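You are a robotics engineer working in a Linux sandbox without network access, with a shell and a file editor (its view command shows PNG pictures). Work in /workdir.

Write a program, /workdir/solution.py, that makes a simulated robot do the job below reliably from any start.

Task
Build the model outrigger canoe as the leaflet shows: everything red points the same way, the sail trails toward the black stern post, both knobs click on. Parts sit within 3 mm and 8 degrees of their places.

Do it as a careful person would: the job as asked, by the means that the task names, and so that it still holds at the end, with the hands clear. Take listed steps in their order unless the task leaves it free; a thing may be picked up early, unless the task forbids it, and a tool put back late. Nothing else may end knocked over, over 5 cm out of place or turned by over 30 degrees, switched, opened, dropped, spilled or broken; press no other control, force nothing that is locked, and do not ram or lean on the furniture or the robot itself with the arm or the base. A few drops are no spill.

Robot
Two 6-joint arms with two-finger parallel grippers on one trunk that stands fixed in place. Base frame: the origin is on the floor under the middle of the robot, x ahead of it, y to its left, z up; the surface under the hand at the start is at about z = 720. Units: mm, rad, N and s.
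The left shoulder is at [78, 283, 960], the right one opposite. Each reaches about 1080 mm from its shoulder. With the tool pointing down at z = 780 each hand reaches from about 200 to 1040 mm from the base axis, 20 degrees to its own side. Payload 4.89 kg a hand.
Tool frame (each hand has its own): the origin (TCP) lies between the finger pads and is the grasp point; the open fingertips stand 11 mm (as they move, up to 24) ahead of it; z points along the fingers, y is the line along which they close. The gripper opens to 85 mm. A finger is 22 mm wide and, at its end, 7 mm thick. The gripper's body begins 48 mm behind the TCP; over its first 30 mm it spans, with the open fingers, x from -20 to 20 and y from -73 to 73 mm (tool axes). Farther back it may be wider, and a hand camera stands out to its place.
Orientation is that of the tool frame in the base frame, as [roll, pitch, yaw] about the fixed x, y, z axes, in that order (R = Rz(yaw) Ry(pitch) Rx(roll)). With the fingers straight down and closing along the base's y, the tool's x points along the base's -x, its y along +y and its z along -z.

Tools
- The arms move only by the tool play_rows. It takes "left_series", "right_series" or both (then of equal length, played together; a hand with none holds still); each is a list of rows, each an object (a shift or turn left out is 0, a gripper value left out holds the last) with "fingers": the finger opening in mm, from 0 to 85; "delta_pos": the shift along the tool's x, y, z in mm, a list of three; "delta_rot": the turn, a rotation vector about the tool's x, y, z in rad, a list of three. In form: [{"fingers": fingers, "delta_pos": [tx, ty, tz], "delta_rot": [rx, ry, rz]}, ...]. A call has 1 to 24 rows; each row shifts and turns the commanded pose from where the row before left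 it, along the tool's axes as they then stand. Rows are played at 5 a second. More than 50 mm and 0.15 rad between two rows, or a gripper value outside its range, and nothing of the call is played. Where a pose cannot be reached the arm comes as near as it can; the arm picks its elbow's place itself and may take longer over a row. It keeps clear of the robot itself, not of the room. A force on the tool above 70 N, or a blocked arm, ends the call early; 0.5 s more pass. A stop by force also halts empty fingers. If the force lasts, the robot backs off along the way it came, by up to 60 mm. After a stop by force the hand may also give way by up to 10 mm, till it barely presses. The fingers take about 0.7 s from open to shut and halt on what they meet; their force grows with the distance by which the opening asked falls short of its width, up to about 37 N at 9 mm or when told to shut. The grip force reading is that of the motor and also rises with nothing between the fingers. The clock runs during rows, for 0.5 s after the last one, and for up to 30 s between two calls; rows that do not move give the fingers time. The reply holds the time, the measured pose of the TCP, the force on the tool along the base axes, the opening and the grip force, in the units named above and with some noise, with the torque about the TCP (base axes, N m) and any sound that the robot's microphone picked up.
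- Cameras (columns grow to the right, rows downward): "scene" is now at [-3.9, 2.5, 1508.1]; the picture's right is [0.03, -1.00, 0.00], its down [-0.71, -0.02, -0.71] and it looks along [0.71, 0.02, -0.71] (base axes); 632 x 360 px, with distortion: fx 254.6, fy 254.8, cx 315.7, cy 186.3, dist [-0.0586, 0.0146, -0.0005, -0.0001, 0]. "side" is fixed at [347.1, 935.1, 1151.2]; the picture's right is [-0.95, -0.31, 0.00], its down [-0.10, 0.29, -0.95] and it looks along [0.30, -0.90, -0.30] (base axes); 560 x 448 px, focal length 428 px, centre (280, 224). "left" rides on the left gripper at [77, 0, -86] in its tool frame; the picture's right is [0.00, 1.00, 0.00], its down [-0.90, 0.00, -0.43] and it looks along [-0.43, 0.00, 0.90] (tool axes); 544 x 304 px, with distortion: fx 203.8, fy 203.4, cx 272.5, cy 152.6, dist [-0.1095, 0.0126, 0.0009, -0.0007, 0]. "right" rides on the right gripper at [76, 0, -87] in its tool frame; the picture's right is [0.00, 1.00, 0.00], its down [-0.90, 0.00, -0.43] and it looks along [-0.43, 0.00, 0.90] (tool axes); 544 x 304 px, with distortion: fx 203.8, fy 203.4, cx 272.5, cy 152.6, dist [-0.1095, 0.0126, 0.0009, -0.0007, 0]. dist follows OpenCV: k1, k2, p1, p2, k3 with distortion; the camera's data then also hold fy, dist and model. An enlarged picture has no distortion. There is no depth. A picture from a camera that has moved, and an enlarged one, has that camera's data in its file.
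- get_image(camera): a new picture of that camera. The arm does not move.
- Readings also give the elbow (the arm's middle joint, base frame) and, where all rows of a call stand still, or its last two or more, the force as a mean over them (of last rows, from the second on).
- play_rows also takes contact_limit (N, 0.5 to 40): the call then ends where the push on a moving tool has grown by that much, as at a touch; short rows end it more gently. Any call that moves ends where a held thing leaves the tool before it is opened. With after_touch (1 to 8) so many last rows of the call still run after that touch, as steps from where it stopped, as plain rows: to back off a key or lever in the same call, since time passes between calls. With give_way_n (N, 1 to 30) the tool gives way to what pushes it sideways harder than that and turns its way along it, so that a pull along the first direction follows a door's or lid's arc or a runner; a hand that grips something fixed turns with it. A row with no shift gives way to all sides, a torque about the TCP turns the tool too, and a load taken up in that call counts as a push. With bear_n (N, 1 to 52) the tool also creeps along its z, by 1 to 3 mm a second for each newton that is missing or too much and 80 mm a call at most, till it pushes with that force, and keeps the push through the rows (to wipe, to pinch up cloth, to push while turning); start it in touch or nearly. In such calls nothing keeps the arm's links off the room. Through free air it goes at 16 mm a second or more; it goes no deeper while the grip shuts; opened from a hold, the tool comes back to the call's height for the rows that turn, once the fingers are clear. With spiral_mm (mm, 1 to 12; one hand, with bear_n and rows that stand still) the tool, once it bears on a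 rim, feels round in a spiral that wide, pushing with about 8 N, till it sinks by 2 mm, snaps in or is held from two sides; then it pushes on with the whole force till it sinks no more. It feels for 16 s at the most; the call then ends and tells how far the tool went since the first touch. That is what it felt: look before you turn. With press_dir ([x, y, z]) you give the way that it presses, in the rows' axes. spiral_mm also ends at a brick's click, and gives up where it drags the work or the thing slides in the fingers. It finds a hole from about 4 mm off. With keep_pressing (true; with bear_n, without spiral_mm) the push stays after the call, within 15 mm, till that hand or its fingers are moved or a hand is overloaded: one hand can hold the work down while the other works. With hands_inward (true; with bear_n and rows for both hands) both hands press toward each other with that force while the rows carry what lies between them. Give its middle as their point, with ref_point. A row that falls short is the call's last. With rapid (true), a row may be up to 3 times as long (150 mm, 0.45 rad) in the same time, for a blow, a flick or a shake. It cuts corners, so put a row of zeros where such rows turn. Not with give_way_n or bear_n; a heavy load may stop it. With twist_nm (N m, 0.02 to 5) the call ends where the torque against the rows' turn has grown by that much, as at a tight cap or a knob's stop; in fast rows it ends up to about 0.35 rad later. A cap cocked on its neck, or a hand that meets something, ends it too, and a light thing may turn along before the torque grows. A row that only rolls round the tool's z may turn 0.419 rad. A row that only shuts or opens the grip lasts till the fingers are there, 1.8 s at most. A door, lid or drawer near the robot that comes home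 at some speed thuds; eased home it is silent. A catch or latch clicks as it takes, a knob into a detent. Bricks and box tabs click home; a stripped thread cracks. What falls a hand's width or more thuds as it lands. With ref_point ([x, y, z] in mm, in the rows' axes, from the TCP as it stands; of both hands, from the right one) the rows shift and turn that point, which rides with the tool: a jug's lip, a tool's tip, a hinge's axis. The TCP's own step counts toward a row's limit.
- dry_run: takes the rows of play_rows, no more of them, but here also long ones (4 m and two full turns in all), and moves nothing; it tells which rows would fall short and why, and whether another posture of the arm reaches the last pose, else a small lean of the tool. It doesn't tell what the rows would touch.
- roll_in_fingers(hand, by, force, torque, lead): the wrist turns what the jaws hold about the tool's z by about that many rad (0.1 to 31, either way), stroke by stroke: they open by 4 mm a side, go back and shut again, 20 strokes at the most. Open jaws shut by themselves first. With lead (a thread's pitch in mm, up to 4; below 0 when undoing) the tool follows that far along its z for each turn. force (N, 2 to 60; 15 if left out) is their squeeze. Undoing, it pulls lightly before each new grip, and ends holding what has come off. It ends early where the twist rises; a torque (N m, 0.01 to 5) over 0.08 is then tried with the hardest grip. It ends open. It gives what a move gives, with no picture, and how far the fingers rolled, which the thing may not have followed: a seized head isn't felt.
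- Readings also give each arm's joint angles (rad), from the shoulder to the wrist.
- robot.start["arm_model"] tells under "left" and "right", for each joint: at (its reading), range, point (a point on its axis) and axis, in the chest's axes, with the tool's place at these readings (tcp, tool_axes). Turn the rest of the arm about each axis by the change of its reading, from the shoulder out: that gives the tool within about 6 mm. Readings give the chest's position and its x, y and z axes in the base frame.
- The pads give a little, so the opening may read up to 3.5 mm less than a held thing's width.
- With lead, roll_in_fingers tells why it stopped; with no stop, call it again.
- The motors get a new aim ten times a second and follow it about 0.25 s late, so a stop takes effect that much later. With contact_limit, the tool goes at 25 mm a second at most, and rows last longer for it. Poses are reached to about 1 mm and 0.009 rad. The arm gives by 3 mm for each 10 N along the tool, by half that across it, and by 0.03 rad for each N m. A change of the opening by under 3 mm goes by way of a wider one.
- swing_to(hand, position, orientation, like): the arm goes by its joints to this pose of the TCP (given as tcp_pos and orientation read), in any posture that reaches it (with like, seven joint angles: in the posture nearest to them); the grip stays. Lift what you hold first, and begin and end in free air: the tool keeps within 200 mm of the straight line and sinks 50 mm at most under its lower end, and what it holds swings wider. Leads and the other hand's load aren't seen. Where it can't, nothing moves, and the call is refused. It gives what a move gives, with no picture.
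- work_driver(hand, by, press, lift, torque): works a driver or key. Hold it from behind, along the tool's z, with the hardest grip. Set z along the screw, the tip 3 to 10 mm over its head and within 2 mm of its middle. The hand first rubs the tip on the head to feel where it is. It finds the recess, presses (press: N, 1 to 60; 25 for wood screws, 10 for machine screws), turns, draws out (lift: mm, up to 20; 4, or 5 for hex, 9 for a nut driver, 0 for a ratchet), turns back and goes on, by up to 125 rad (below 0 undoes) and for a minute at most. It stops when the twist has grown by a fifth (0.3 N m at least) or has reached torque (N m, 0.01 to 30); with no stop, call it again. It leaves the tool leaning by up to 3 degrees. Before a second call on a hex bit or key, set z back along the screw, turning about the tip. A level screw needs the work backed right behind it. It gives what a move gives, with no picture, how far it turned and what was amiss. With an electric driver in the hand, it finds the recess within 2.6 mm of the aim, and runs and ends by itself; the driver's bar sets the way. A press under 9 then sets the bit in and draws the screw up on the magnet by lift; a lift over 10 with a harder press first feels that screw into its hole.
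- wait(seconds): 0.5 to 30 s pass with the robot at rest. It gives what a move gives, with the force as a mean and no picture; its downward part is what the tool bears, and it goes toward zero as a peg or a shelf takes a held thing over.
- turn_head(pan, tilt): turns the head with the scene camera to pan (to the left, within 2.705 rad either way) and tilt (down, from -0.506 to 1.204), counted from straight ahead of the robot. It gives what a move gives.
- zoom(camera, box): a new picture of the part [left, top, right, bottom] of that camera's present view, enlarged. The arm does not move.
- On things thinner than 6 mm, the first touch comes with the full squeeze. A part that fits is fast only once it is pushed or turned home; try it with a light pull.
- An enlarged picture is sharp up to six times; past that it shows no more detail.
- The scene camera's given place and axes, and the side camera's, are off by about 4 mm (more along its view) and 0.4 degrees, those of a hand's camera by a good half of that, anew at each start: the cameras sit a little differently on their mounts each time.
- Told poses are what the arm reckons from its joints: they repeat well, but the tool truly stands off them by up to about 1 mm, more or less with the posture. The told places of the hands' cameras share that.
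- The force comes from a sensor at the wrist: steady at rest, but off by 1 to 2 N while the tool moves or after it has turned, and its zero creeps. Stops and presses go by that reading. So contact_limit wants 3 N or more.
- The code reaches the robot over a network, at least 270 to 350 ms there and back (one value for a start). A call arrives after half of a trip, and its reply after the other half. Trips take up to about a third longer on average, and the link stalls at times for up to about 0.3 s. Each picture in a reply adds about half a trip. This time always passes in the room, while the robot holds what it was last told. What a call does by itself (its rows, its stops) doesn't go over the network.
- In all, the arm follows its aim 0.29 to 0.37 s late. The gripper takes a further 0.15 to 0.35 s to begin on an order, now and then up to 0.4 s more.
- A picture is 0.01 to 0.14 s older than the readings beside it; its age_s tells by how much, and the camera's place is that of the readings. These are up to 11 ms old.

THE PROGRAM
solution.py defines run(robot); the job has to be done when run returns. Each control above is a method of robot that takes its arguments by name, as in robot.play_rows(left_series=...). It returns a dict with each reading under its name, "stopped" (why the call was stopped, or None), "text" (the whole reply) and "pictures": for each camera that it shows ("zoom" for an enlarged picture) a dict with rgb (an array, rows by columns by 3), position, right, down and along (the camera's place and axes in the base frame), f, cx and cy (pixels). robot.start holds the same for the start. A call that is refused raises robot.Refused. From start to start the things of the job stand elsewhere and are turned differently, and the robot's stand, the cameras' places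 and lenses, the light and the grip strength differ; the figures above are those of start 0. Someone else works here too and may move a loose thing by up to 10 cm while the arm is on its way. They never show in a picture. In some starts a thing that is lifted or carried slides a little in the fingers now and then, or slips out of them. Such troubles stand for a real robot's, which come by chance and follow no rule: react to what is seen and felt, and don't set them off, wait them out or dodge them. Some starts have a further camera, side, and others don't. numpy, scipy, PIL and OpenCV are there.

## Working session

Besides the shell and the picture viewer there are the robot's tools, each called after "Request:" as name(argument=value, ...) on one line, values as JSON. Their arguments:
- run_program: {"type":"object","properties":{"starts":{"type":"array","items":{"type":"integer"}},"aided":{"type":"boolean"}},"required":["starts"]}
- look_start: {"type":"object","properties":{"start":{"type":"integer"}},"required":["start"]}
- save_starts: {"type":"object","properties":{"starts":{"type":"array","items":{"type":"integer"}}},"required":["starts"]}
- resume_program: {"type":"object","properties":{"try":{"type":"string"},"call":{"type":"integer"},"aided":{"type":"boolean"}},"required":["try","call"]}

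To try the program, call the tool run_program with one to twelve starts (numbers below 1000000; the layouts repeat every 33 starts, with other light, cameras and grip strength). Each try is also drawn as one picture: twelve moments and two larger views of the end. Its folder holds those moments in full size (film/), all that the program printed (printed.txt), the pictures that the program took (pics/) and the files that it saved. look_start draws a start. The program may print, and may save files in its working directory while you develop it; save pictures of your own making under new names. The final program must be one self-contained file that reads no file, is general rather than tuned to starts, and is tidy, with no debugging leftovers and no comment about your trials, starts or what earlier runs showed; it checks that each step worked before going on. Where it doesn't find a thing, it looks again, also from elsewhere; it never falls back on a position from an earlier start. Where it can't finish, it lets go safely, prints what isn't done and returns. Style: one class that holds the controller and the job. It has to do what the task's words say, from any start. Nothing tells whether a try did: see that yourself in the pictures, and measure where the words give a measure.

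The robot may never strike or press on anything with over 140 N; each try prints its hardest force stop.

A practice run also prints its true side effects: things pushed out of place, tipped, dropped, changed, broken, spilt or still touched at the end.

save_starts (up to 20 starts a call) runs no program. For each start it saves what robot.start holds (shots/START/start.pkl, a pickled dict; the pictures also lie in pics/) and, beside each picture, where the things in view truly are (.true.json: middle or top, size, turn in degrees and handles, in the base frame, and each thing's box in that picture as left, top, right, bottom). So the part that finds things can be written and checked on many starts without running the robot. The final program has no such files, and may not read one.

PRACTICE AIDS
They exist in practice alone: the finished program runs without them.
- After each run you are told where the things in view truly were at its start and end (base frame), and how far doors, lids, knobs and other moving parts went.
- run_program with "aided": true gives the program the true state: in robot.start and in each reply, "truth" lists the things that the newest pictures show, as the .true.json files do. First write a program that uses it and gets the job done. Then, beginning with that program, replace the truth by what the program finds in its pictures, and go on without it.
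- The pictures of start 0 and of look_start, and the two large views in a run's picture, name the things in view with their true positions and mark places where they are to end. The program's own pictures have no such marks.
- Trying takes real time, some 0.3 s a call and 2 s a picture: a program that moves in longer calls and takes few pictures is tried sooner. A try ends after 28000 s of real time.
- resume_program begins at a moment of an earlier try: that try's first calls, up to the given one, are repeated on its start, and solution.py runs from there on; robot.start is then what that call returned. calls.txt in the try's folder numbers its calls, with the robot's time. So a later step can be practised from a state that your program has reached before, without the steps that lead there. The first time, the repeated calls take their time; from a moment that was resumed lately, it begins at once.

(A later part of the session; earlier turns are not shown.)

View /tmp/m.png

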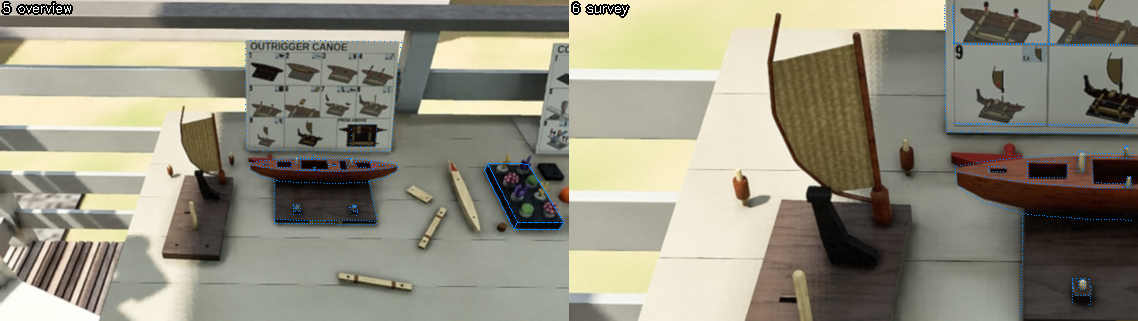

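```bash
cd /workdir && wc -l src/*.py dev/*.py && cat src/00_head.py
```

```text
   462 src/00_head.py
   175 src/10_robot.py
   161 src/20_vision.py
   391 src/21_find.py
   493 src/30_job.py
    47 dev/base0.py
     7 dev/build.py
    14 dev/conf.py
    39 dev/cover.py
    43 dev/cover2.py
    15 dev/cover3.py
   101 dev/dbg.py
    10 dev/ed.py
    92 dev/geo.py
    37 dev/kin0.py
    11 dev/lay.py
    19 dev/mont.py
   100 dev/off.py
    32 dev/plan_test.py
    26 dev/rect.py
    37 dev/replay.py
    24 dev/rests.py
     8 dev/see.py
    26 dev/t_fine.py
    17 dev/t_job.py
    13 dev/t_survey.py
    28 dev/tune.py
     9 dev/tx.py
    25 dev/why.py
  2462 total
"""Builds the model outrigger canoe with two arms, in the order of the leaflet.

Colour proposes where the parts lie; fitting the edges of their shapes to the pictures confirms
and measures them. A planner picks grips that reach and keep clear of everything seen, and sets
a part down or hands it over where one grip will not do. Each part is measured in the fingers,
lined up over its pegs or hole, lowered by feel and looked at afterwards.

Units are mm, rad and N. A pose is a 4 x 4 matrix, in the base frame unless said otherwise.
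"""

from functools import lru_cache
from itertools import combinations_with_replacement, product
from types import SimpleNamespace

import cv2
import numpy as np
from numpy.linalg import inv, norm
from scipy import ndimage
from scipy.sparse.csgraph import dijkstra
from scipy.spatial import ConvexHull
from scipy.spatial.distance import cdist
from scipy.spatial.transform import Rotation

X, Y, Z = np.eye(3)
SIDE = {"left": 1, "right": -1}
OTHER = {"left": "right", "right": "left"}


# ---------------------------------------------------------------- geometry

def unit(vector):
    return vector / np.maximum(norm(vector, axis=-1, keepdims=True), 1e-9)


def frame(shift=(0, 0, 0), turn=(0, 0, 0)):
    pose = np.eye(4)
    pose[:3, :3] = cv2.Rodrigues(np.array(turn, float))[0]
    pose[:3, 3] = shift
    return pose


def axes_frame(origin, y, z):
    """The pose with this z axis whose y axis comes nearest to y."""
    pose = frame(origin)
    x = unit(np.cross(y, z))
    pose[:3, :3] = np.c_[x, np.cross(unit(z), x), unit(z)]
    return pose


def apply(pose, points):
    return np.asarray(points, float) @ pose[:3, :3].T + pose[:3, 3]


def turn_of(pose):
    return Rotation.from_matrix(pose[:3, :3]).as_rotvec()


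def spins(count):
    return [frame(turn=Z * 2 * np.pi * k / count) for k in range(count)]


def solid(colour, points):
    """A convex piece of a shape, with its face planes and its edges."""
    points = np.array(points, float)
    hull = ConvexHull(points)
    planes, face = np.unique(hull.equations.round(5), axis=0, return_inverse=True)
    face = face.ravel()
    links = np.array([(corners[k - 1], corners[k - 2], face[i], face[near[k]])
                      for i, (corners, near) in enumerate(zip(hull.simplices, hull.neighbors))
                      for k in range(3) if face[i] < face[near[k]]])
    bend = (planes[links[:, 2], :3] * planes[links[:, 3], :3]).sum(1)
    return SimpleNamespace(colour=colour, points=points[hull.vertices], planes=planes,
                           edges=points[links[:, :2]], faces=links[:, 2:], sharp=bend < 0.55,
                           low=points.min(0), high=points.max(0))


def box(colour, xs, ys, zs):
    return solid(colour, list(product(xs, ys, zs)))


def rounded_box(colour, middle, halves, radius):
    corner = np.array(halves) - radius + radius * unit(np.array(list(product((0.0, 1.0), repeat=3))))
    return solid(colour, np.concatenate([middle + corner * signs for signs in product((1, -1), repeat=3)]))


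def plate(colour, outline, ys):
    return solid(colour, [(x, y, z) for x, z in outline for y in ys])


def lathe(colour, profile, x=0, y=0):
    angles = np.arange(20) * np.pi / 10
    return solid(colour, [(x + r * np.cos(a), y + r * np.sin(a), z)
                          for r, z in profile for a in angles])


def peg(x, y, z, radius, height):
    shoulder = z + height - np.sign(height) * 0.6 * radius
    return lathe(PALE, [(radius, z), (radius, shoulder), (0.68 * radius, z + height)], x, y)


def hole(x, y, zs, radius):
    return lathe(BLACK, [(radius, zs[0] - 0.03), (radius, zs[1] + 0.03)], x, y)


def recess(xs, ys, z):
    return box(BLACK, xs, ys, (z - 3, z + 0.03))


def boat(colour, deck, stations):
    """A hull, the same fore and aft, from (x, half beam, keel height) at its stations."""
    return solid(colour, [(fore * x, side * beam * share, keel + (deck - keel) * level)
                          for x, beam, keel in stations for fore in (1, -1) for side in (1, -1)
                          for share, level in ((1, 1), (0.97, 0.5), (0.7, 0))])


def spar(start, end, radius):
    across = np.cross(unit(np.array([end[0] - start[0], 0.0, end[1] - start[1]])), Y)
    return solid(BROWN, [np.array([x, 0, z]) + radius * (across * np.cos(a) + Y * np.sin(a))
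                         for x, z in (start, end) for a in np.arange(12) * np.pi / 6])


def tenon(colour):
    return solid(colour, [*product((-8, 8), (-3, 3), (0, -10.6)),
                          *product((-6.9, 6.9), (-1.9, 1.9), [-12])])


def corners_of(shape):
    return np.concatenate([piece.points for piece in shape])


def middle_of(shape):
    corners = corners_of(shape)
    return (corners.min(0) + corners.max(0)) / 2


def fingertip(width):
    """How far the fingertips stand ahead of the TCP at this opening."""
    return np.sqrt(57.5 ** 2 - (width / 2 - 5.6) ** 2) - 33.0


@lru_cache(maxsize=None)
def finger_shape(width):
    """The two pads, followed by a generous outline of the links that carry them."""
    tip, half = fingertip(width), width / 2
    arc = [(side * (6 + 5 * np.cos(a)), tip - 5 + 5 * np.sin(a))
           for a in np.linspace(0, np.pi / 2, 6) for side in (1, -1)]
    outline = arc + [(11, tip - 37), (-11, tip - 37)]
    shape = [plate(PAD, outline, (side * (half + 0.1), side * (half + 6.7))) for side in (1, -1)]
    for side in (1, -1):
        links = [(half, tip - 36), (half + 33, tip - 42), (72, -80), (4, -80), (half, tip - 50)]
        shape += [box(UNSEEN, (-8, 8), (side * (half + 6), side * (half + 16)), (tip - 40, tip - 14)),
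                  solid(UNSEEN, [(x, side * y, z) for y, z in links for x in (-21, 21)])]
    return shape + [box(UNSEEN, (-21, 21), (-40, 40), (-80, -47))]


# ---------------------------------------------------------------- the kit

TABLE, PALE, RED, BROWN, DARK, BLACK, PAD, PAPER, UNSEEN = range(9)
# Lightness, yellowness and redness of each of these, counted from the table's.
TINT = np.array([(0, 0, 0), (0.2, 0.38, 0.13), (-0.7, 0.6, 1.4), (-1.2, 0.5, 0.55), (-1.3, -0.12, 0.1),
                 (-2.4, -0.1, 0), (-1.6, -0.15, 0), (0.1, -0.1, 0), (0, 0, 0)])

# The canoe's frame: x toward the bow, y away from the float, z up from the table.
DECK, CHOCK, FLOAT_Y, BOOM_X, SLOT_X, MAST_X, SEAT_X = 68, 24, -115, 70, 150, 26, -26
MAST_FOOT, SAIL_FOOT = 44, 117
HULL = [
    boat(BROWN, DECK, [(0, 26, 21), (60, 25.1, 21), (120, 19.9, 23), (164, 11.1, 33), (190, 3.5, 50)]),
    box(DARK, (-125, 125), (-145, 45), (0, 12)),
    solid(RED, [(x, y, z) for x, y in ((125.5, -16), (125.5, 16), (137.5, 0)) for z in (DECK - 1, DECK + 0.1)]),
    recess((-59, 11), (-19, 19), DECK), recess((41, 59), (-19, 19), DECK),
    hole(MAST_X, 0, (DECK - 3, DECK), 5.25),
    *[piece for end in (1, -1) for piece in (
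        recess((end * 83, end * 121), (-12, 12), DECK),
        recess((end * SLOT_X - 8.3, end * SLOT_X + 8.3), (-3.3, 3.3), DECK),
        box(DARK, (end * BOOM_X - 8, end * BOOM_X + 8), (FLOAT_Y - 11, FLOAT_Y + 11), (9, CHOCK)),
        peg(end * BOOM_X, 0, DECK, 3, 21), peg(end * BOOM_X, FLOAT_Y, CHOCK, 3, 8),
        peg(SEAT_X, end * 22.5, DECK, 2, 11))]]
BLOCK = [box(DARK, (-65, 65), (-135, 135), (0, 22)), recess((-38.5, -21.5), (-8.6, -1.4), 22),
         hole(-35, -110, (19, 22), 3.7), hole(35, -110, (19, 22), 3.7),
         hole(0, -60, (19, 22), 5.6), peg(40, 110, 22, 4.6, 30)]
IN_BLOCK = [("mast", frame((0, -60, 5))), ("stern post", frame((30, 50, 22))),
            ("sail", frame((40, 110, 22), Y * -0.035)), ("prow board", frame((-30, -5, 22))),
            ("strut", frame((-35, -110, 33))), ("strut", frame((35, -110, 33)))]
LEAN = frame(turn=X * -0.474)
LEAFLET = [plate(PAPER, [(-210, 0), (210, 0), (210, 2), (-210, 2)], (3, 193)),
           *[solid(colour, apply(LEAN, list(product(*spans)))) for colour, *spans in (
               (PAPER, (-210, 210), (0, 3), (0, 297)), (BLACK, (92, 164), (-0.1, 2), (14, 76)),
               *[(DARK, (-201, 201), (-0.1, 2), (z - 0.5, z + 0.5)) for z in (9, 94, 179, 264)],
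               *[(DARK, (x - 0.5, x + 0.5), (-0.1, 2), (94, 264)) for x in (-201, -100, 0, 100, 201)])]]
RACK = [box(BLACK, (-55, 55), (-110, 110), (0, 24))]
FIXTURES = {"hull": HULL, "block": BLOCK, "leaflet": LEAFLET, "rack": RACK}
WORK_AREA = np.array([(-478, -430), (560, 352)])
# Room that is left to the railing behind the table and to the kit that the rack belongs to.
KEEP_OUT = {"hull": [box(UNSEEN, (-900, 1400), (385, 600), (0, 450))],
            "rack": [box(UNSEEN, (-50, 170), (-105, 105), (0, 75)),
                     box(UNSEEN, (85, 180), (-140, 140), (0, 30)),
                     box(UNSEEN, (175, 800), (-140, 440), (0, 210)),
                     box(UNSEEN, (80, 800), (150, 440), (0, 270))]}

SAIL_CURVE = [(-8, 24), (-44, 34), (-74, 70), (-86, 122), (-81, 178), (-65, 228)]
SHAPES = {
    "float": [boat(PALE, 22, [(0, 12.6, 0), (40, 12.2, 0), (80, 10, 0), (110, 6.2, 3), (135, 2, 11)]),
              solid(RED, [(x, y, z) for x, y in ((85, -8.8), (85, 8.8), (130, 0)) for z in (21, 22.1)]),
              hole(-90, 0, (0, 22), 3.25), hole(50, 0, (0, 22), 3.25)],
    "strut": [lathe(BROWN, [(7.15, -11), (7.15, 11)]),
              peg(0, 0, 10, 3, 13), peg(0, 0, -10, 3, -13)],
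    "boom": [box(PALE, (-7, 7), (-77.5, 77.5), (-5, 5)),
             *[piece for end in (1, -1) for piece in (
                 box(BROWN, (-7.1, 7.1), (end * 35.8, end * 44.8), (-5.1, 5.1)),
                 hole(0, end * 57.5, (-5, 5), 3.4))]],
    "knob": [lathe(BROWN, [(9.5, 0), (9.5, 14.5), (8, 15.8), (2, 17)]), hole(0, 0, (0, 3), 3.3)],
    "seat": [box(PALE, (-15, 15), (-31, 31), (-4.5, 4.5)),
             hole(0, -22.5, (-4.5, 4.5), 2.6), hole(0, 22.5, (-4.5, 4.5), 2.6)],
    "stern post": [plate(BLACK, [(-30, 0), (12.5, 0), (14, 10), (-12, 30), (-36, 30)], (-5.3, 5.3)),
                   plate(BLACK, [(-36, 30), (-12, 30), (-26, 75), (-40, 75)], (-4.8, 4.8)),
                   rounded_box(BLACK, (-33, 0, 80), (11, 7, 6), 3), tenon(PALE)],
    "prow board": [plate(RED, [(-14, 0), (36, 0), (62, 14), (62, 18), (-14, 13)], (-6, 6)),
                   lathe(RED, [(5.2, 12), (5.7, 16), (4.8, 22)]),
                   lathe(RED, [(4.8, 22), (6.3, 27), (6.3, 31), (5, 33)]), tenon(PALE)],
    "mast": [lathe(PALE, [(3.8, 0), (5.1, 2.3), (5.1, 102.7), (3.8, 105)])],
    "sail": [lathe(BROWN, [(9, 0), (9, 33), (6.5, 38.5)]), spar((0, 38), (0, 210), 3.3),
             *[spar(a, b, 2.2) for a, b in zip(SAIL_CURVE, SAIL_CURVE[1:])],
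             plate(PALE, [(0, 41), *SAIL_CURVE[1:5], (0, 200)], (-0.5, 0.5))],
}


def kind_of(name, count, same, rests, floor, depth, holds):
    """A kind of part.

    same: the turns that leave it as it is; rests: the turns in which it can lie on a table;
    floor: the height on it that fingers must stay above when it is in place; depth: how far it
    slides home; holds: (closing axis, width, middle, half sizes, demerit) of faces to grip.
    """
    shape, resting = SHAPES[name], []
    for turn in rests:
        pose = frame(turn=turn) @ frame(-middle_of(shape))
        resting.append(frame(-Z * apply(pose, corners_of(shape))[:, 2].min()) @ pose)
    return SimpleNamespace(name=name, count=count, shape=shape, same=np.array(same), rests=resting,
                           usual=1 if name in ("float", "boom", "seat", "knob") else 2,
                           floor=floor, depth=depth, holds=holds)


LEVEL, QUARTER, HALF = np.zeros(3), np.pi / 2, np.pi
EITHER_END = [spin @ frame(turn=turn) for turn in (LEVEL, X * HALF) for spin in spins(24)]
KINDS = {kind.name: kind for kind in (
    kind_of("float", 1, spins(1), [LEVEL, X * 1.5, X * -1.5, X * HALF], 0, 8,
            [(Y, width, (x, 0, 16), (11, 6), demerit) for x, width, demerit in (
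                (-10, 25, 0), (-50, 24, 0.7), (40, 24, 0.7), (-85, 20, 2.5), (85, 20, 2.5))]
            + [(Z, 22, (-10, 0, 11), (11, 8), 0.5)]),
    kind_of("strut", 2, EITHER_END, [LEVEL, Y * QUARTER], -11, 12,
            [(Y, 15, (0, 0, 0), (2, 10), 0), (Z, 46, (0, 0, 0), (2, 2), 2)]),
    kind_of("boom", 2, spins(2), [LEVEL, Y * QUARTER], -5, 21,
            [(X, 14, (0, y, 0), (11, 5), abs(y) / 40) for y in (0, -24, 24, -60, 60)]
            + [(Z, 10, (0, 0, 0), (7, 11), 0.5)]),
    kind_of("knob", 2, spins(24), [LEVEL, Y * QUARTER, X * HALF], 0, 11,
            [(Y, 19, (0, 0, 7), (2, 6.5), 0), (Z, 17, (0, 0, 8.5), (5, 5), 2)]),
    kind_of("seat", 1, spins(2), [LEVEL, Y * QUARTER], -4.5, 11,
            [(X, 30, (0, y, 0), (11, 4.5), abs(y) / 20) for y in (0, -19, 19)]
            + [(Y, 62, (0, 0, 0), (11, 4.5), 0.3), (Z, 9, (0, 0, 0), (15, 11), 1)]),
    kind_of("stern post", 1, spins(1), [X * QUARTER, X * -QUARTER], 0, 12,
            [(Y, 14, (-33, 0, 80), (10, 5), 0.2), (Y, 12, (-10, 0, 12), (14, 10), 0),
             (X, 22, (-33, 0, 80), (6, 5), 1)]),
    kind_of("prow board", 1, spins(1), [X * QUARTER, X * -QUARTER, Y * 0.39, (3.12, 0, -0.4)], 0, 12,
            [(Y, 12, (20, 0, 8), (11, 7), 0.3), (Y, 12.5, (-3, 0, 7), (10, 6), 0),
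             (Z, 17, (28, 0, 8), (10, 6), 1.2), (X, 76, (24, 0, 12), (6, 6), 4),
             (X, 12.5, (0, 0, 29), (2, 3), 6)]),
    kind_of("mast", 1, [frame(Z * 52.5) @ turn @ frame(Z * -52.5) for turn in EITHER_END],
            [Y * QUARTER], 40, DECK - MAST_FOOT,
            [(Y, 10, (0, 0, 90), (2, 12), 0), (Y, 10, (0, 0, 55), (2, 12), 0.5)]),
    kind_of("sail", 1, spins(1), [X * 1.6, X * -1.6], 0, MAST_FOOT + 105 - SAIL_FOOT,
            [(Y, 6.6, (0, 0, 199), (2, 10), 4.5), (Y, 18, (0, 0, 18), (2, 14), 0),
             (X, 18, (0, 0, 9), (2, 8), 1)]))}

STEPS = [("float", (20, FLOAT_Y, CHOCK)),
         *[("strut", (x, FLOAT_Y, DECK - 11)) for x in (BOOM_X, -BOOM_X)],
         *[("boom", (x, FLOAT_Y / 2, DECK + 5)) for x in (-BOOM_X, BOOM_X)],
         *[("knob", (x, 0, DECK + 10)) for x in (-BOOM_X, BOOM_X)],
         ("seat", (SEAT_X, 0, DECK + 4.5)),
         ("prow board", (SLOT_X, 0, DECK)), ("stern post", (-SLOT_X, 0, DECK)),
         ("mast", (MAST_X, 0, MAST_FOOT)), ("sail", (MAST_X, 0, SAIL_FOOT))]
# Once let go, the sail leans aft as far as the play of its socket and of the mast allows.
SAG = frame((-2.6, 0, 0), Y * -0.087)


# ---------------------------------------------------------------- the arms

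UPPER_ARM, FOREARM, WRIST_ASIDE, WRIST_AHEAD, TOOL_LENGTH = 425, 392, 134, 100, 242
JOINT_LOW = np.array([-1.5, -0.35, 0.2, 0.6, 0.3, -2.98])
JOINT_HIGH = np.array([1.3, 1.85, 2.7, 4.6, 2.84, 2.98])
JOINT_COST = np.array([2.2, 2.2, 1.5, 1, 1, 0.8])
ROOMY = 14      # a gap that counts as wide
BACK_OFF = 40   # how far a hand stands back from a grip, along its fingers
LIFT = 45       # how far a part is lifted before it is carried
HOVER = 30      # how far above its pegs or hole it arrives
SURE = 0.5      # the belief above which a sighting counts as sure
SQUEEZE = 14    # how much narrower than a part the fingers are told to shut
TRIES = 6       # how often a step is begun before it is given up
DETOUR = 7      # how awkward it is to change grips, or to turn a part by gripping it


def arm_root(hand):
    return np.array([60.0, 420 * SIDE[hand], 960])


def arm_frames(hand, joints):
    """The tool poses for rows of joint angles, and balls (centres, radii) around the links."""
    side = SIDE[hand]
    pan, lift, elbow, pitch, lean, roll = np.atleast_2d(joints).T[:, :, None]
    out = X * np.cos(pan) - Y * side * np.sin(pan)
    across = np.cross(Z, out)
    root = arm_root(hand) + 0 * out
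    bend = root + UPPER_ARM * (out * np.sin(lift) + Z * np.cos(lift))
    cuff = bend + FOREARM * (out * np.sin(lift + elbow) + Z * np.cos(lift + elbow))
    ahead = out * np.cos(lift + elbow - pitch) - Z * np.sin(lift + elbow - pitch)
    aside = -side * across * WRIST_ASIDE
    wrist = cuff + aside + WRIST_AHEAD * ahead
    z = np.cross(across, ahead) * np.sin(lean) - side * across * np.cos(lean)
    x = side * np.cross(z, ahead) * np.sin(roll) - ahead * np.cos(roll)
    tools = np.tile(np.eye(4), (len(z), 1, 1))
    tools[:, :3] = np.stack([x, np.cross(z, x), z, wrist + TOOL_LENGTH * z], 2)
    links = [(root + aside, bend + aside, 6, 80), (bend + aside, bend, 3, 80), (bend, cuff, 10, 60),
             (cuff - 0.15 * aside, cuff + aside, 5, 56), (cuff + aside - 20 * ahead, wrist, 4, 55),
             (wrist - 20 * z, wrist + 85 * z, 4, 53)]
    centres = np.concatenate([np.linspace(a, b, count, axis=1) for a, b, count, _ in links], 1)
    return tools, centres, np.concatenate([[radius] * count for _, _, count, radius in links])


def joints_for(hand, tools):
    """The elbow-up joint angles for tool poses, and whether they lie within the joints' range."""
    side, tools = SIDE[hand], np.reshape(tools, (-1, 4, 4))
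    x, z = tools[:, :3, 0], tools[:, :3, 2]
    wrist = tools[:, :3, 3] - TOOL_LENGTH * z - arm_root(hand)
    heading = np.arctan2(wrist[:, 1], wrist[:, 0]) + side * np.arcsin(
        WRIST_ASIDE / np.maximum(norm(wrist[:, :2], axis=1), WRIST_ASIDE))
    out = np.c_[np.cos(heading), np.sin(heading), 0 * heading]
    across = np.cross(Z, out)
    ahead = unit(np.cross(z, across))
    cuff = wrist - WRIST_AHEAD * ahead
    far, high = (cuff * out).sum(1), cuff[:, 2]
    elbow = np.arccos(np.clip((far ** 2 + high ** 2 - UPPER_ARM ** 2 - FOREARM ** 2)
                              / (2 * UPPER_ARM * FOREARM), -1, 1))
    lift = np.arctan2(far, high) - np.arctan2(FOREARM * np.sin(elbow), UPPER_ARM + FOREARM * np.cos(elbow))
    joints = np.c_[-side * heading, lift, elbow,
                   lift + elbow + np.arctan2(ahead[:, 2], (ahead * out).sum(1)),
                   np.arccos(np.clip(-side * (z * across).sum(1), -1, 1)),
                   np.arctan2(side * (x * np.cross(z, ahead)).sum(1), -(x * ahead).sum(1))]
    return joints, ((joints > JOINT_LOW) & (joints < JOINT_HIGH)).all(1)


@lru_cache(maxsize=None)
def hand_balls(width):
    """Balls (x, y, z, radius) around the gripper and its camera, with a margin, in the tool frame."""
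    tip, half = fingertip(width), width / 2
    finger = [(x, half + y, tip - 0.5, 1.5) for x in (-10.5, 10.5) for y in (0.5, 6.3)]
    finger += [(x, half + 3.4, tip - back, 4.6) for x in (-7.6, 0, 7.6) for back in (3.6, 10, 17, 24, 32)]
    finger += [(0, half + 8, tip - back, 9) for back in (23, 33)]
    finger += [(x, half + y, tip - back, 12) for x in (-6, 6) for y, back in ((11, 45), (24, 51))]
    finger += [(x, (half + 21) / 2, (tip - 122) / 2, 13) for x in (-12, 12)]
    finger += [(0, half / 2 + 41, tip - 68, 16), (0, 58, -64 - half / 2, 17)]
    body = [(0, y, -68, 25) for y in (-18, 0, 18)]
    body += [(0, 0, -105, 47), (0, 0, -135, 49), (-45, 0, -100, 28), (55, 0, -112, 15), (82, 0, -98, 27)]
    return np.r_[finger, np.array(finger) * (1, -1, 1, 1), body]


@lru_cache(maxsize=None)
def part_balls(name):
    """Balls (x, y, z, radius) that cover a part."""
    balls = []
    for piece in SHAPES[name]:
        counts = np.ceil((piece.high - piece.low) / 15).astype(int)
        cell = (piece.high - piece.low) / counts
        centres = piece.low + (np.array(list(np.ndindex(*counts))) + 0.5) * cell
        outside = (centres @ piece.planes[:, :3].T + piece.planes[:, 3]).max(1)
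        balls += [(*centre, norm(cell) / 2) for centre in centres[outside < norm(cell) / 2]]
    return np.array(balls)


def carried(tools, balls):
    """Where tool-frame balls are at each of these tool poses."""
    return balls[:, :3] @ tools[:, :3, :3].transpose(0, 2, 1) + tools[:, None, :3, 3]


def gap_to_bodies(centres, radii, bodies, gaps):
    """Narrows each gap to the distance between its set of balls and the (shape, pose) bodies."""
    gaps, count = np.minimum(gaps, ROOMY), centres.shape[1]
    live = np.flatnonzero(gaps > -ROOMY)
    points, radii, owner = centres[live].reshape(-1, 3), np.tile(radii, len(live)), np.repeat(live, count)
    for shape, pose in bodies:
        corners, near = apply(pose, corners_of(shape)), np.arange(len(points))
        for axis in (2, 1, 0):
            low, high = corners[:, axis].min(), corners[:, axis].max()
            near = near[abs(points[near, axis] - (low + high) / 2) < (high - low) / 2 + radii[near] + ROOMY]
        if not len(near):
            continue
        local = apply(inv(pose), points[near])
        for piece in shape:
            rough = norm(local - np.clip(local, piece.low, piece.high), axis=1)
            close = np.flatnonzero(rough - radii[near] < gaps[owner[near]])
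            exact = (local[close] @ piece.planes[:, :3].T + piece.planes[:, 3]).max(1)
            np.minimum.at(gaps, owner[near[close]], np.maximum(rough[close], exact) - radii[near[close]])
    return gaps


def gap_to_balls(centres, radii, others, other_radii):
    gaps = (cdist(centres.reshape(-1, 3), others) - other_radii).min(1)
    return (gaps.reshape(centres.shape[:2]) - radii).min(1)


def headings(kind, pose, count):
    """Turns about the vertical in which to try a part; one will do for an upright round one."""
    return np.arange(1 if len(kind.same) > 2 and abs(pose[2, 2]) > 0.9 else count) * 2 * np.pi / count


def clears(name, grips, widths):
    """Whether the open hand can move in to each of these grips without touching the part."""
    free = np.ones(len(grips), bool)
    for width, back in product(set(widths), (0, 12, 25)):
        rows, balls = widths == width, hand_balls(opening_for(width))
        free[rows] &= gap_to_bodies(carried(grips[rows] @ frame(-Z * back), balls), balls[:, 3],
                                    [(SHAPES[name], np.eye(4))], np.ones(rows.sum())) > 0
    return free


def opening_for(width):
    return min(float(width) + 10, 85.0)


@lru_cache(maxsize=None)
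def grips_of(name):
    """Ways to grip a part: tool poses in its frame, widths, demerits, and which are square-on.

    For each direction of approach, the pads are placed to cover the most of the faces while
    they keep above one or two of the surfaces that the part may lie or be mounted on.
    """
    kind, grips = KINDS[name], {}
    floors = np.array([rest[2] for rest in kind.rests] + [(0, 0, 1, -kind.floor)])
    shifts = np.array(list(product(np.arange(-12, 12.1, 1.5), np.arange(-6, 14.1, 0.5))))
    for number, (axis, width, middle, (half_a, half_b), demerit) in enumerate(kind.holds):
        a, b = (X, Y) if axis[2] else (np.cross(Z, axis), Z)
        face = np.array([u * half_a * a + v * half_b * b for u, v in product(np.linspace(-1, 1, 9), repeat=2)])
        options = []
        for degrees in range(0, 360, 10):
            ahead = a * np.sin(np.radians(degrees)) - b * np.cos(np.radians(degrees))
            aside = np.cross(axis, ahead)
            behind = shifts[:, 1:] - face @ ahead
            inside = np.clip(np.minimum(11 - abs(face @ aside - shifts[:, :1]), behind) / 2 + 0.5, 0, 1)
            cover = (inside * np.clip((22 - behind) / 4, -1, 1)).mean(1) - shifts ** 2 @ (0.003, 0.0002)
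            tips = middle + shifts[:, :1] * aside + shifts[:, 1:] * ahead
            sweep = 11 * abs(floors[:, :3] @ aside) + (opening_for(width) / 2 + 7) * abs(floors[:, :3] @ axis)
            above = (tips @ floors[:, :3].T + floors[:, 3] - sweep > 1.7) & (floors[:, :3] @ ahead < -0.1)
            above = np.c_[above, np.full(len(tips), degrees % 90 == 0)]
            for i, j in combinations_with_replacement(range(above.shape[1]), 2):
                allowed = cover * (above[:, i] & above[:, j])
                options.append((allowed.max(), degrees, allowed.argmax(), tips[allowed.argmax()], ahead))
        for (cover, degrees, index, tip, ahead), flip in product(options, (1, -1)):
            if cover > 0.14:
                pose = axes_frame(tip - fingertip(width) * ahead, flip * axis, ahead)
                grips[number, degrees, index, flip] = (
                    pose, width, demerit + 4 * (1 - cover) ** 2, degrees % 30 == 0)
    poses, widths, demerits, plain = map(np.array, zip(*grips.values()))
    free = clears(name, poses, widths)
    return SimpleNamespace(poses=poses[free], widths=widths[free], demerits=demerits[free], plain=plain[free])
```

```bash
cd /workdir && cat src/10_robot.py src/20_vision.py
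```

```text
class CanoeBuilder:
    """Controls the robot and does the job. A step that goes wrong raises RuntimeError."""

    def __init__(self, robot):
        self.robot, self.state = robot, robot.start
        self.random = np.random.default_rng(0)
        self.lenses = dict(robot.start["pictures"])
        self.aim = {hand: self.tool(hand) for hand in SIDE}
        self.mount = {hand: inv(self.tool(hand)) @ self.told_pose(self.lenses[hand]) for hand in SIDE}
        self.trim = np.eye(4)   # how the head's camera stands off its told place
        self.table = 720.0
        self.heard = ""
        self.fixtures = {}      # name: pose
        self.loose = []         # parts seen lying about: kind, pose, belief
        self.built = {}         # number of the step: part
        self.held = None        # hand, kind, grip (the tool's pose in the part's frame), width

    # ------------------------------------------------------------ moving

    def tool(self, hand):
        turn = Rotation.from_euler("xyz", self.state[hand + "_orientation"])
        return frame(self.state[hand + "_tcp_pos"], turn.as_rotvec())

    def joints(self, hand):
        return np.delete(self.state[hand + "_joint angles"], 2)

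    def opening(self, hand):
        return float(self.state[hand + "_grip_width"])

    def play(self, hand, rows, **options):
        """Plays rows; False if the robot stopped them."""
        for first in range(0, len(rows), 24):
            self.state = self.robot.play_rows(**{hand + "_series": rows[first:first + 24]}, **options)
            self.heard += str(self.state.get("heard", ""))
            if self.state["stopped"]:
                self.aim[hand] = self.tool(hand)
                return False
        return True

    def follow(self, hand, poses, **options):
        rows = []
        for pose in poses:
            step = inv(self.aim[hand]) @ pose
            rows.append({"delta_pos": step[:3, 3].tolist(), "delta_rot": turn_of(step).tolist()})
            self.aim[hand] = pose
        return self.play(hand, rows, **options)

    def line(self, start, goal, stride):
        step = inv(start) @ goal
        count = int(max(norm(step[:3, 3]) / stride, norm(turn_of(step)) / 0.14)) + 1
        return [start @ frame(step[:3, 3] * share, turn_of(step) * share)
                for share in np.arange(1, count + 1) / count]

    def glide(self, hand, goal, stride=15):
        """Moves straight through free air and comes to rest."""
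        if not self.follow(hand, self.line(self.aim[hand], goal, stride) + [goal]):
            raise RuntimeError(f"the {hand} hand was {self.state['stopped']}")

    def feel(self, hand, goal, stride, limit):
        """Moves straight until something pushes back; tells whether it did."""
        way = unit(goal[:3, 3] - self.aim[hand][:3, 3])
        if self.follow(hand, self.line(self.aim[hand], goal, stride), contact_limit=limit):
            return False
        if "row's line" in self.state["stopped"]:
            self.aim[hand] = frame(way * (way @ (self.tool(hand) - goal)[:3, 3])) @ goal
        return True

    def set_fingers(self, hand, width):
        self.play(hand, [{"fingers": float(width)}, {}])

    def bodies(self, without=None):
        parts = [part for part in (*self.loose, *self.built.values()) if part is not without]
        return ([(FIXTURES[name], pose) for name, pose in self.fixtures.items() if name != without]
                + [(part.kind.shape, part.pose) for part in parts])

    def keep_out(self):
        return [(KEEP_OUT[name], pose) for name, pose in self.fixtures.items() if name in KEEP_OUT]

    def arm_balls(self, hand, joints, balls):
        tools, centres, radii = arm_frames(hand, joints)
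        return np.concatenate([centres, carried(tools, balls)], 1), np.r_[radii, balls[:, 3]]

    def load_balls(self, hand):
        """Balls around the gripper as it is now and around what it holds."""
        balls = hand_balls(round(self.opening(hand)))
        if self.held and self.held.hand == hand:
            load = part_balls(self.held.kind.name)
            return np.r_[balls, np.c_[apply(inv(self.held.grip), load[:, :3]), load[:, 3]]]
        return balls

    def room(self, hand, joints, balls, without=None):
        """The gap between the arm, in each of these postures, and the things on the table."""
        centres, radii = self.arm_balls(hand, joints, balls)
        over_table = (centres[..., 2] - radii).min(1) - self.table - 36
        return gap_to_bodies(centres, radii, self.bodies(without) + self.keep_out(), over_table)

    def find_path(self, hand, goal):
        """Postures that lead from the present one to the goal without touching anything."""
        start, balls = joints_for(hand, self.aim[hand])[0][0], self.load_balls(hand)
        other, other_radii = self.arm_balls(OTHER[hand], self.joints(OTHER[hand]), self.load_balls(OTHER[hand]))

        def gaps(joints):
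            apart = gap_to_balls(*self.arm_balls(hand, joints, balls), other[0], other_radii)
            return np.minimum(self.room(hand, joints, balls), apart - 10)

        ends = np.array([start, goal])
        end_gaps = gaps(ends)

        def free(joints):
            away = cdist(joints * JOINT_COST, ends * JOINT_COST)
            return gaps(joints) > np.minimum((end_gaps + 30 * away).min(1), ROOMY) - 1.5

        def between(a, b):
            return np.linspace(a, b, int(norm((b - a) * JOINT_COST) / 0.04) + 2)

        if free(between(start, goal)).all():
            return ends
        for scatter, count in ((0.25, 40), (0.5, 80), (0.9, 120)):
            share = np.clip(self.random.uniform(-0.6, 1.6, (count, 1)), 0, 1)
            nodes = start + share * (goal - start) + (
                self.random.normal(size=(count, 6)) * self.random.uniform(0, scatter, (count, 1)) / JOINT_COST)
            nodes[:, 1] -= self.random.uniform(0, 0.2 + scatter / 2, count)
            nodes = np.clip(nodes, JOINT_LOW, JOINT_HIGH)
            nodes = np.r_[ends, nodes[free(nodes)]]
            lengths, cleared = cdist(nodes * JOINT_COST, nodes * JOINT_COST) + 0.1, set()
            for _ in range(150):
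                previous = dijkstra(lengths, indices=1, return_predecessors=True)[1]
                path = [0]
                while previous[path[-1]] >= 0:
                    path.append(previous[path[-1]])
                if len(path) == 1:
                    break
                for a, b in zip(path, path[1:]):
                    if (a, b) not in cleared and not free(between(nodes[a], nodes[b])).all():
                        lengths[a, b] = lengths[b, a] = np.inf
                        break
                    cleared.add((a, b))
                else:
                    return nodes[path]
        raise RuntimeError(f"no free way for the {hand} arm")

    def travel(self, hand, goal):
        """Takes the hand to a pose by a free way and lets it come to rest."""
        joints, reachable = joints_for(hand, goal)
        if not reachable[0]:
            raise RuntimeError(f"the {hand} arm does not reach")
        path, poses = self.find_path(hand, joints[0]), [self.aim[hand]]
        for a, b in zip(path, path[1:]):
            fine = np.linspace(0, 1, 60)
            tools = arm_frames(hand, a + fine[:, None] * (b - a))[0]
            turns = Rotation.from_matrix(tools[:, :3, :3])
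            effort = np.r_[0, np.cumsum(np.maximum(norm(np.diff(tools[:, :3, 3], axis=0), axis=1) / 44,
                                                   (turns[:-1].inv() * turns[1:]).magnitude() / 0.135))]
            pace = np.r_[0.4, np.ones(int(effort[-1] + 0.2)), 0.4]
            shares = np.interp(np.cumsum(pace) / pace.sum() * effort[-1], effort, fine)
            for pose in arm_frames(hand, a + shares[:, None] * (b - a))[0]:
                poses += self.line(poses[-1], pose, 49)
        if not self.follow(hand, poses[1:] + [goal]):
            raise RuntimeError(f"the {hand} hand was {self.state['stopped']}")
        miss = inv(goal) @ self.tool(hand)
        if norm(miss[:3, 3]) > 4 or norm(turn_of(miss)) > 0.04:
            self.aim[hand] = self.tool(hand)
            raise RuntimeError(f"the {hand} hand fell short")
        self.aim[hand] = goal @ frame(0.3 * miss[:3, 3], 0.3 * turn_of(miss))

    def park(self, hand):
        """Takes the hand out to its side, clear of the work and of the head's view."""
        side = SIDE[hand]
        rest = axes_frame((500, 600 * side, self.table + 270), (-0.4 * side, 1, 0), -Z)
        if norm(self.aim[hand][:3, 3] - rest[:3, 3]) > 20:
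            joints = joints_for(hand, rest)[0]
            joints[0, 5] = np.clip(self.joints(hand)[5], -2, 2)
            self.travel(hand, arm_frames(hand, joints)[0][0])

    # ------------------------------------------------------------ pictures

    @staticmethod
    def make_view(picture, pose, blinds=()):
        """A picture as lightness, yellowness and redness, with its camera and what hides it."""
        level = cv2.GaussianBlur(picture["rgb"].astype(np.float32), (0, 0), 0.7) / 255
        red, green, blue = cv2.split(np.log((level + 0.06) / (1.2 - level)))
        tint = cv2.merge([(red + green + blue) / 3, (red + green) / 2 - blue, red - green])
        return SimpleNamespace(level=level, tint=tint, pose=pose, f=picture["f"], votes=None, known=None,
                               centre=np.array([picture["cx"], picture["cy"]]) - 0.5,
                               size=np.array(tint.shape[1::-1]), blinds=list(blinds))

    @staticmethod
    def project(view, points):
        local = (points - view.pose[:3, 3]) @ view.pose[:3, :3]
        return local[..., :2] / np.maximum(local[..., 2:], 1) * view.f + view.centre

    @staticmethod
    def rays(view, pixels):
        local = np.c_[(pixels - view.centre) / view.f, np.ones(len(pixels))]
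        return unit(local @ view.pose[:3, :3].T)

    def on_level(self, view, pixels, height):
        eye, rays = view.pose[:3, 3], self.rays(view, np.atleast_2d(pixels))
        return eye + rays * (height - eye[2]) / np.minimum(rays[:, 2:], -0.01)

    def trace(self, view, pixels, bodies):
        """Distance, colour and normal of what these pixels should show of (shape, pose) bodies."""
        rays = self.rays(view, pixels)
        depth, colour = np.full(len(rays), 1e5), np.full(len(rays), TABLE)
        normal = np.tile(Z, (len(rays), 1))
        for shape, pose in bodies:
            eye, local = apply(inv(pose), view.pose[:3, 3]), rays @ pose[:3, :3]
            for piece in shape:
                drawn = self.project(view, apply(pose, piece.points))
                near = np.flatnonzero(((pixels > drawn.min(0)) & (pixels < drawn.max(0))).all(1))
                if not len(near):
                    continue
                slope = local[near] @ piece.planes[:, :3].T + 1e-12
                reach = -(piece.planes[:, :3] @ eye + piece.planes[:, 3] + 0.005) / slope
                entries = np.where(slope < 0, reach, 0)
                entry = entries.max(1)
                hit = (entry < np.where(slope > 0, reach, 1e9).min(1)) & (entry < depth[near])
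                depth[near[hit]], colour[near[hit]] = entry[hit], piece.colour
                normal[near[hit]] = piece.planes[entries[hit].argmax(1), :3] @ pose[:3, :3].T
        return depth, colour, normal

    def outline(self, view, shape, pose, others):
        """Points along the shape's edges that this view should show, with the colours beside."""
        eye = np.r_[apply(inv(pose), view.pose[:3, 3]), 1]
        edges = []
        for piece in shape:
            first, second = (piece.planes @ eye > 0)[piece.faces].T
            edges.append(piece.edges[(first != second) | (first & piece.sharp)])
        edges = apply(pose, np.concatenate(edges))
        along = np.diff(self.project(view, edges), axis=1)[:, 0]
        lengths = np.minimum(norm(along, axis=1), 1500) + 1e-6
        ends = np.cumsum(lengths)
        ticks = np.arange(0.5, ends[-1], np.clip(ends[-1] / 300, 1, 3))
        edge = np.searchsorted(ends, ticks)
        share = ((ends[edge] - ticks) / lengths[edge])[:, None]
        points = edges[edge, 0] * share + edges[edge, 1] * (1 - share)
        pixels = self.project(view, points)
        keep = np.flatnonzero(((pixels > 4) & (pixels < view.size - 5)).all(1))
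        keep = keep[::len(keep) // 900 + 1]
        points, pixels, across = points[keep], pixels[keep], unit(along[edge[keep]][:, ::-1] * (1, -1))
        probes = np.concatenate([pixels, pixels - across, pixels + across])
        depth, colour, normal = (np.split(found, 3) for found in self.trace(
            view, probes, [(shape, pose), *others, *view.blinds]))
        crease = ((normal[1] * normal[2]).sum(1) < 0.6) | (abs(depth[1] - depth[2]) > 8)
        keep = ((depth[0] > norm(points - view.pose[:3, 3], axis=1) - 0.4)
                & ((colour[1] != colour[2]) | crease) & (colour[1] != UNSEEN) & (colour[2] != UNSEEN))
        return points[keep], pixels[keep], across[keep], colour[1][keep], colour[2][keep]

    def edge_evidence(self, view, shape, pose, others, pivot, reach):
        """For each edge point: how it moves with the pose, and where across it edges are seen.

        The offsets run from -reach to reach pixels, in half pixels.
        """
        points, pixels, across, before, after = self.outline(view, shape, pose, others)
        if not len(points):
            return None
        offsets = np.arange(-2 * reach - 6, 2 * reach + 7) / 2
        line = pixels[:, None] + offsets[:, None] * across[:, None]
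        sideways = 1.2 * across[:, None, ::-1] * (1, -1)

        def sample(image, shift):
            return cv2.remap(image, (line + shift).astype(np.float32), None, cv2.INTER_LINEAR,
                             borderMode=cv2.BORDER_REPLICATE)

        strips = [sample(view.level, shift) for shift in (-sideways, 0, sideways)]
        level = sum(strips) / 3
        slope = norm(ndimage.gaussian_filter1d(level, 1.2, axis=1, order=1), axis=2) * 2
        skew = norm(strips[2] - strips[0], axis=2) / 2.4
        left, mid, right = slope[:, 5:-7], slope[:, 6:-6], slope[:, 7:-5]
        strength = np.tanh(slope / (0.012 + 0.03 * level.mean(2))) * slope ** 2 / (
            slope ** 2 + 2 * skew ** 2 + 1e-9)
        tint = sample(view.tint, 0)
        expected = (TINT[after] - TINT[before]) * (0.3, 1, 1)
        step = (tint[:, 10:-2] - tint[:, 2:-10]) * (0.3, 1, 1)
        agreement = np.einsum("nkc,nc->nk", step, expected) / (
            (expected ** 2).sum(1, keepdims=True) + 0.1)
        peaks = ((mid >= left) & (mid > right)) * strength[:, 6:-6] * np.clip(0.5 + 1.5 * agreement, 0, 1)
        places = offsets[6:-6] + np.clip((right - left) / (2 * mid - left - right + 1e-9), -1, 1) / 4
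        arms = points - pivot[:3, 3]
        motions = [*pivot[:3, :3].T, *(np.cross(axis, arms) for axis in pivot[:3, :3].T)]
        lever = np.stack([((self.project(view, points + 1e-3 * motion) - pixels) * across).sum(1) * 1e3
                          for motion in motions], 1)
        return lever, peaks, places, np.where(before == after, 0.5, 1.0)

    def best_shift(self, lever, peaks, spread):
        """The change of pose, within about twice the spread, that lays most points on edges."""
        rows = np.arange(0, len(peaks), len(peaks) // 350 + 1)
        lever, peaks = lever[rows] * spread, peaks[rows]
        middle, index = peaks.shape[1] // 2, np.arange(len(rows))
        width = 2 * np.sqrt((lever ** 2).sum(1).mean())
        leaders, scale = np.zeros((1, 6)), 1.2
        while scale == 1.2 or scale * width > 1.2:
            blur = max(scale * width / 7, 1.5)
            field = ndimage.gaussian_filter1d(
                ndimage.maximum_filter1d(peaks, 2 * int(blur) + 1, axis=1), blur / 1.5, axis=1)
            field[:, [0, -1]] = 0
            tries = leaders[self.random.integers(len(leaders), size=2500)]
            tries = np.r_[leaders, tries + scale * self.random.normal(size=tries.shape)]
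            cells = np.clip(np.rint(2 * tries @ lever.T).astype(int) + middle, 0, 2 * middle)
            merit = field[index, cells].mean(1) - 0.004 * (tries ** 2).sum(1)
            leaders, scale = tries[np.argsort(-merit)[:12]], scale * 0.35
        return leaders[0] * spread

    def fit(self, views, shape, pose, spread, others=(), pivot=None):
        """Moves the pose until the shape's edges lie on those in the views.

        spread holds the pose's uncertainty along and about the pivot's axes. The result gives
        the pose, the share of the edge points that were found and how many were looked for.
        """
        spread = np.array(spread, float)
        pivot = frame(apply(pose, middle_of(shape))) if pivot is None else pivot
        radius = norm(apply(pose, corners_of(shape)) - pivot[:3, 3], axis=1).mean()
        scale = max(view.f / norm(view.pose[:3, 3] - apply(pose, middle_of(shape))) for view in views)
        play = 2.5 * scale * np.hypot(spread[:3].max(), spread[3:].max() * radius)
        change, found = np.zeros(6), SimpleNamespace(pose=pose, support=0.0, count=0)
        for share in (1, 0.25, 0) if play > 16 else (1, 0):
            reach = int(np.clip(play * share, 4, 110))
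            evidence = [self.edge_evidence(view, shape, found.pose, others, pivot @ frame(change[:3]), reach)
                        for view in views]
            if not any(evidence):
                return SimpleNamespace(pose=pose, support=0.0, count=0)
            lever, peaks, places, worth = map(np.concatenate, zip(*filter(None, evidence)))
            step = self.best_shift(lever, peaks, spread * share) if share else np.zeros(6)
            index = np.arange(len(lever))
            for slack in (1.6, 1.2, 1.0, 1.0):
                nearness = peaks * np.exp(-0.5 * ((places - (lever @ step)[:, None]) / slack) ** 2)
                nearest = nearness.argmax(1)
                trust = nearness[index, nearest] * worth * min(1, 15 / len(lever)) / (0.07 + (0.22 * scale) ** 2)
                step = np.linalg.solve(lever.T * trust @ lever + np.diag(spread ** -2),
                                       lever.T * trust @ places[index, nearest] - change / spread ** 2)
            change += step
            found = SimpleNamespace(pose=pivot @ frame(change[:3], change[3:]) @ inv(pivot) @ pose,
                                    support=nearness.max(1).sum() / worth.sum(), count=len(lever))
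        return found
```

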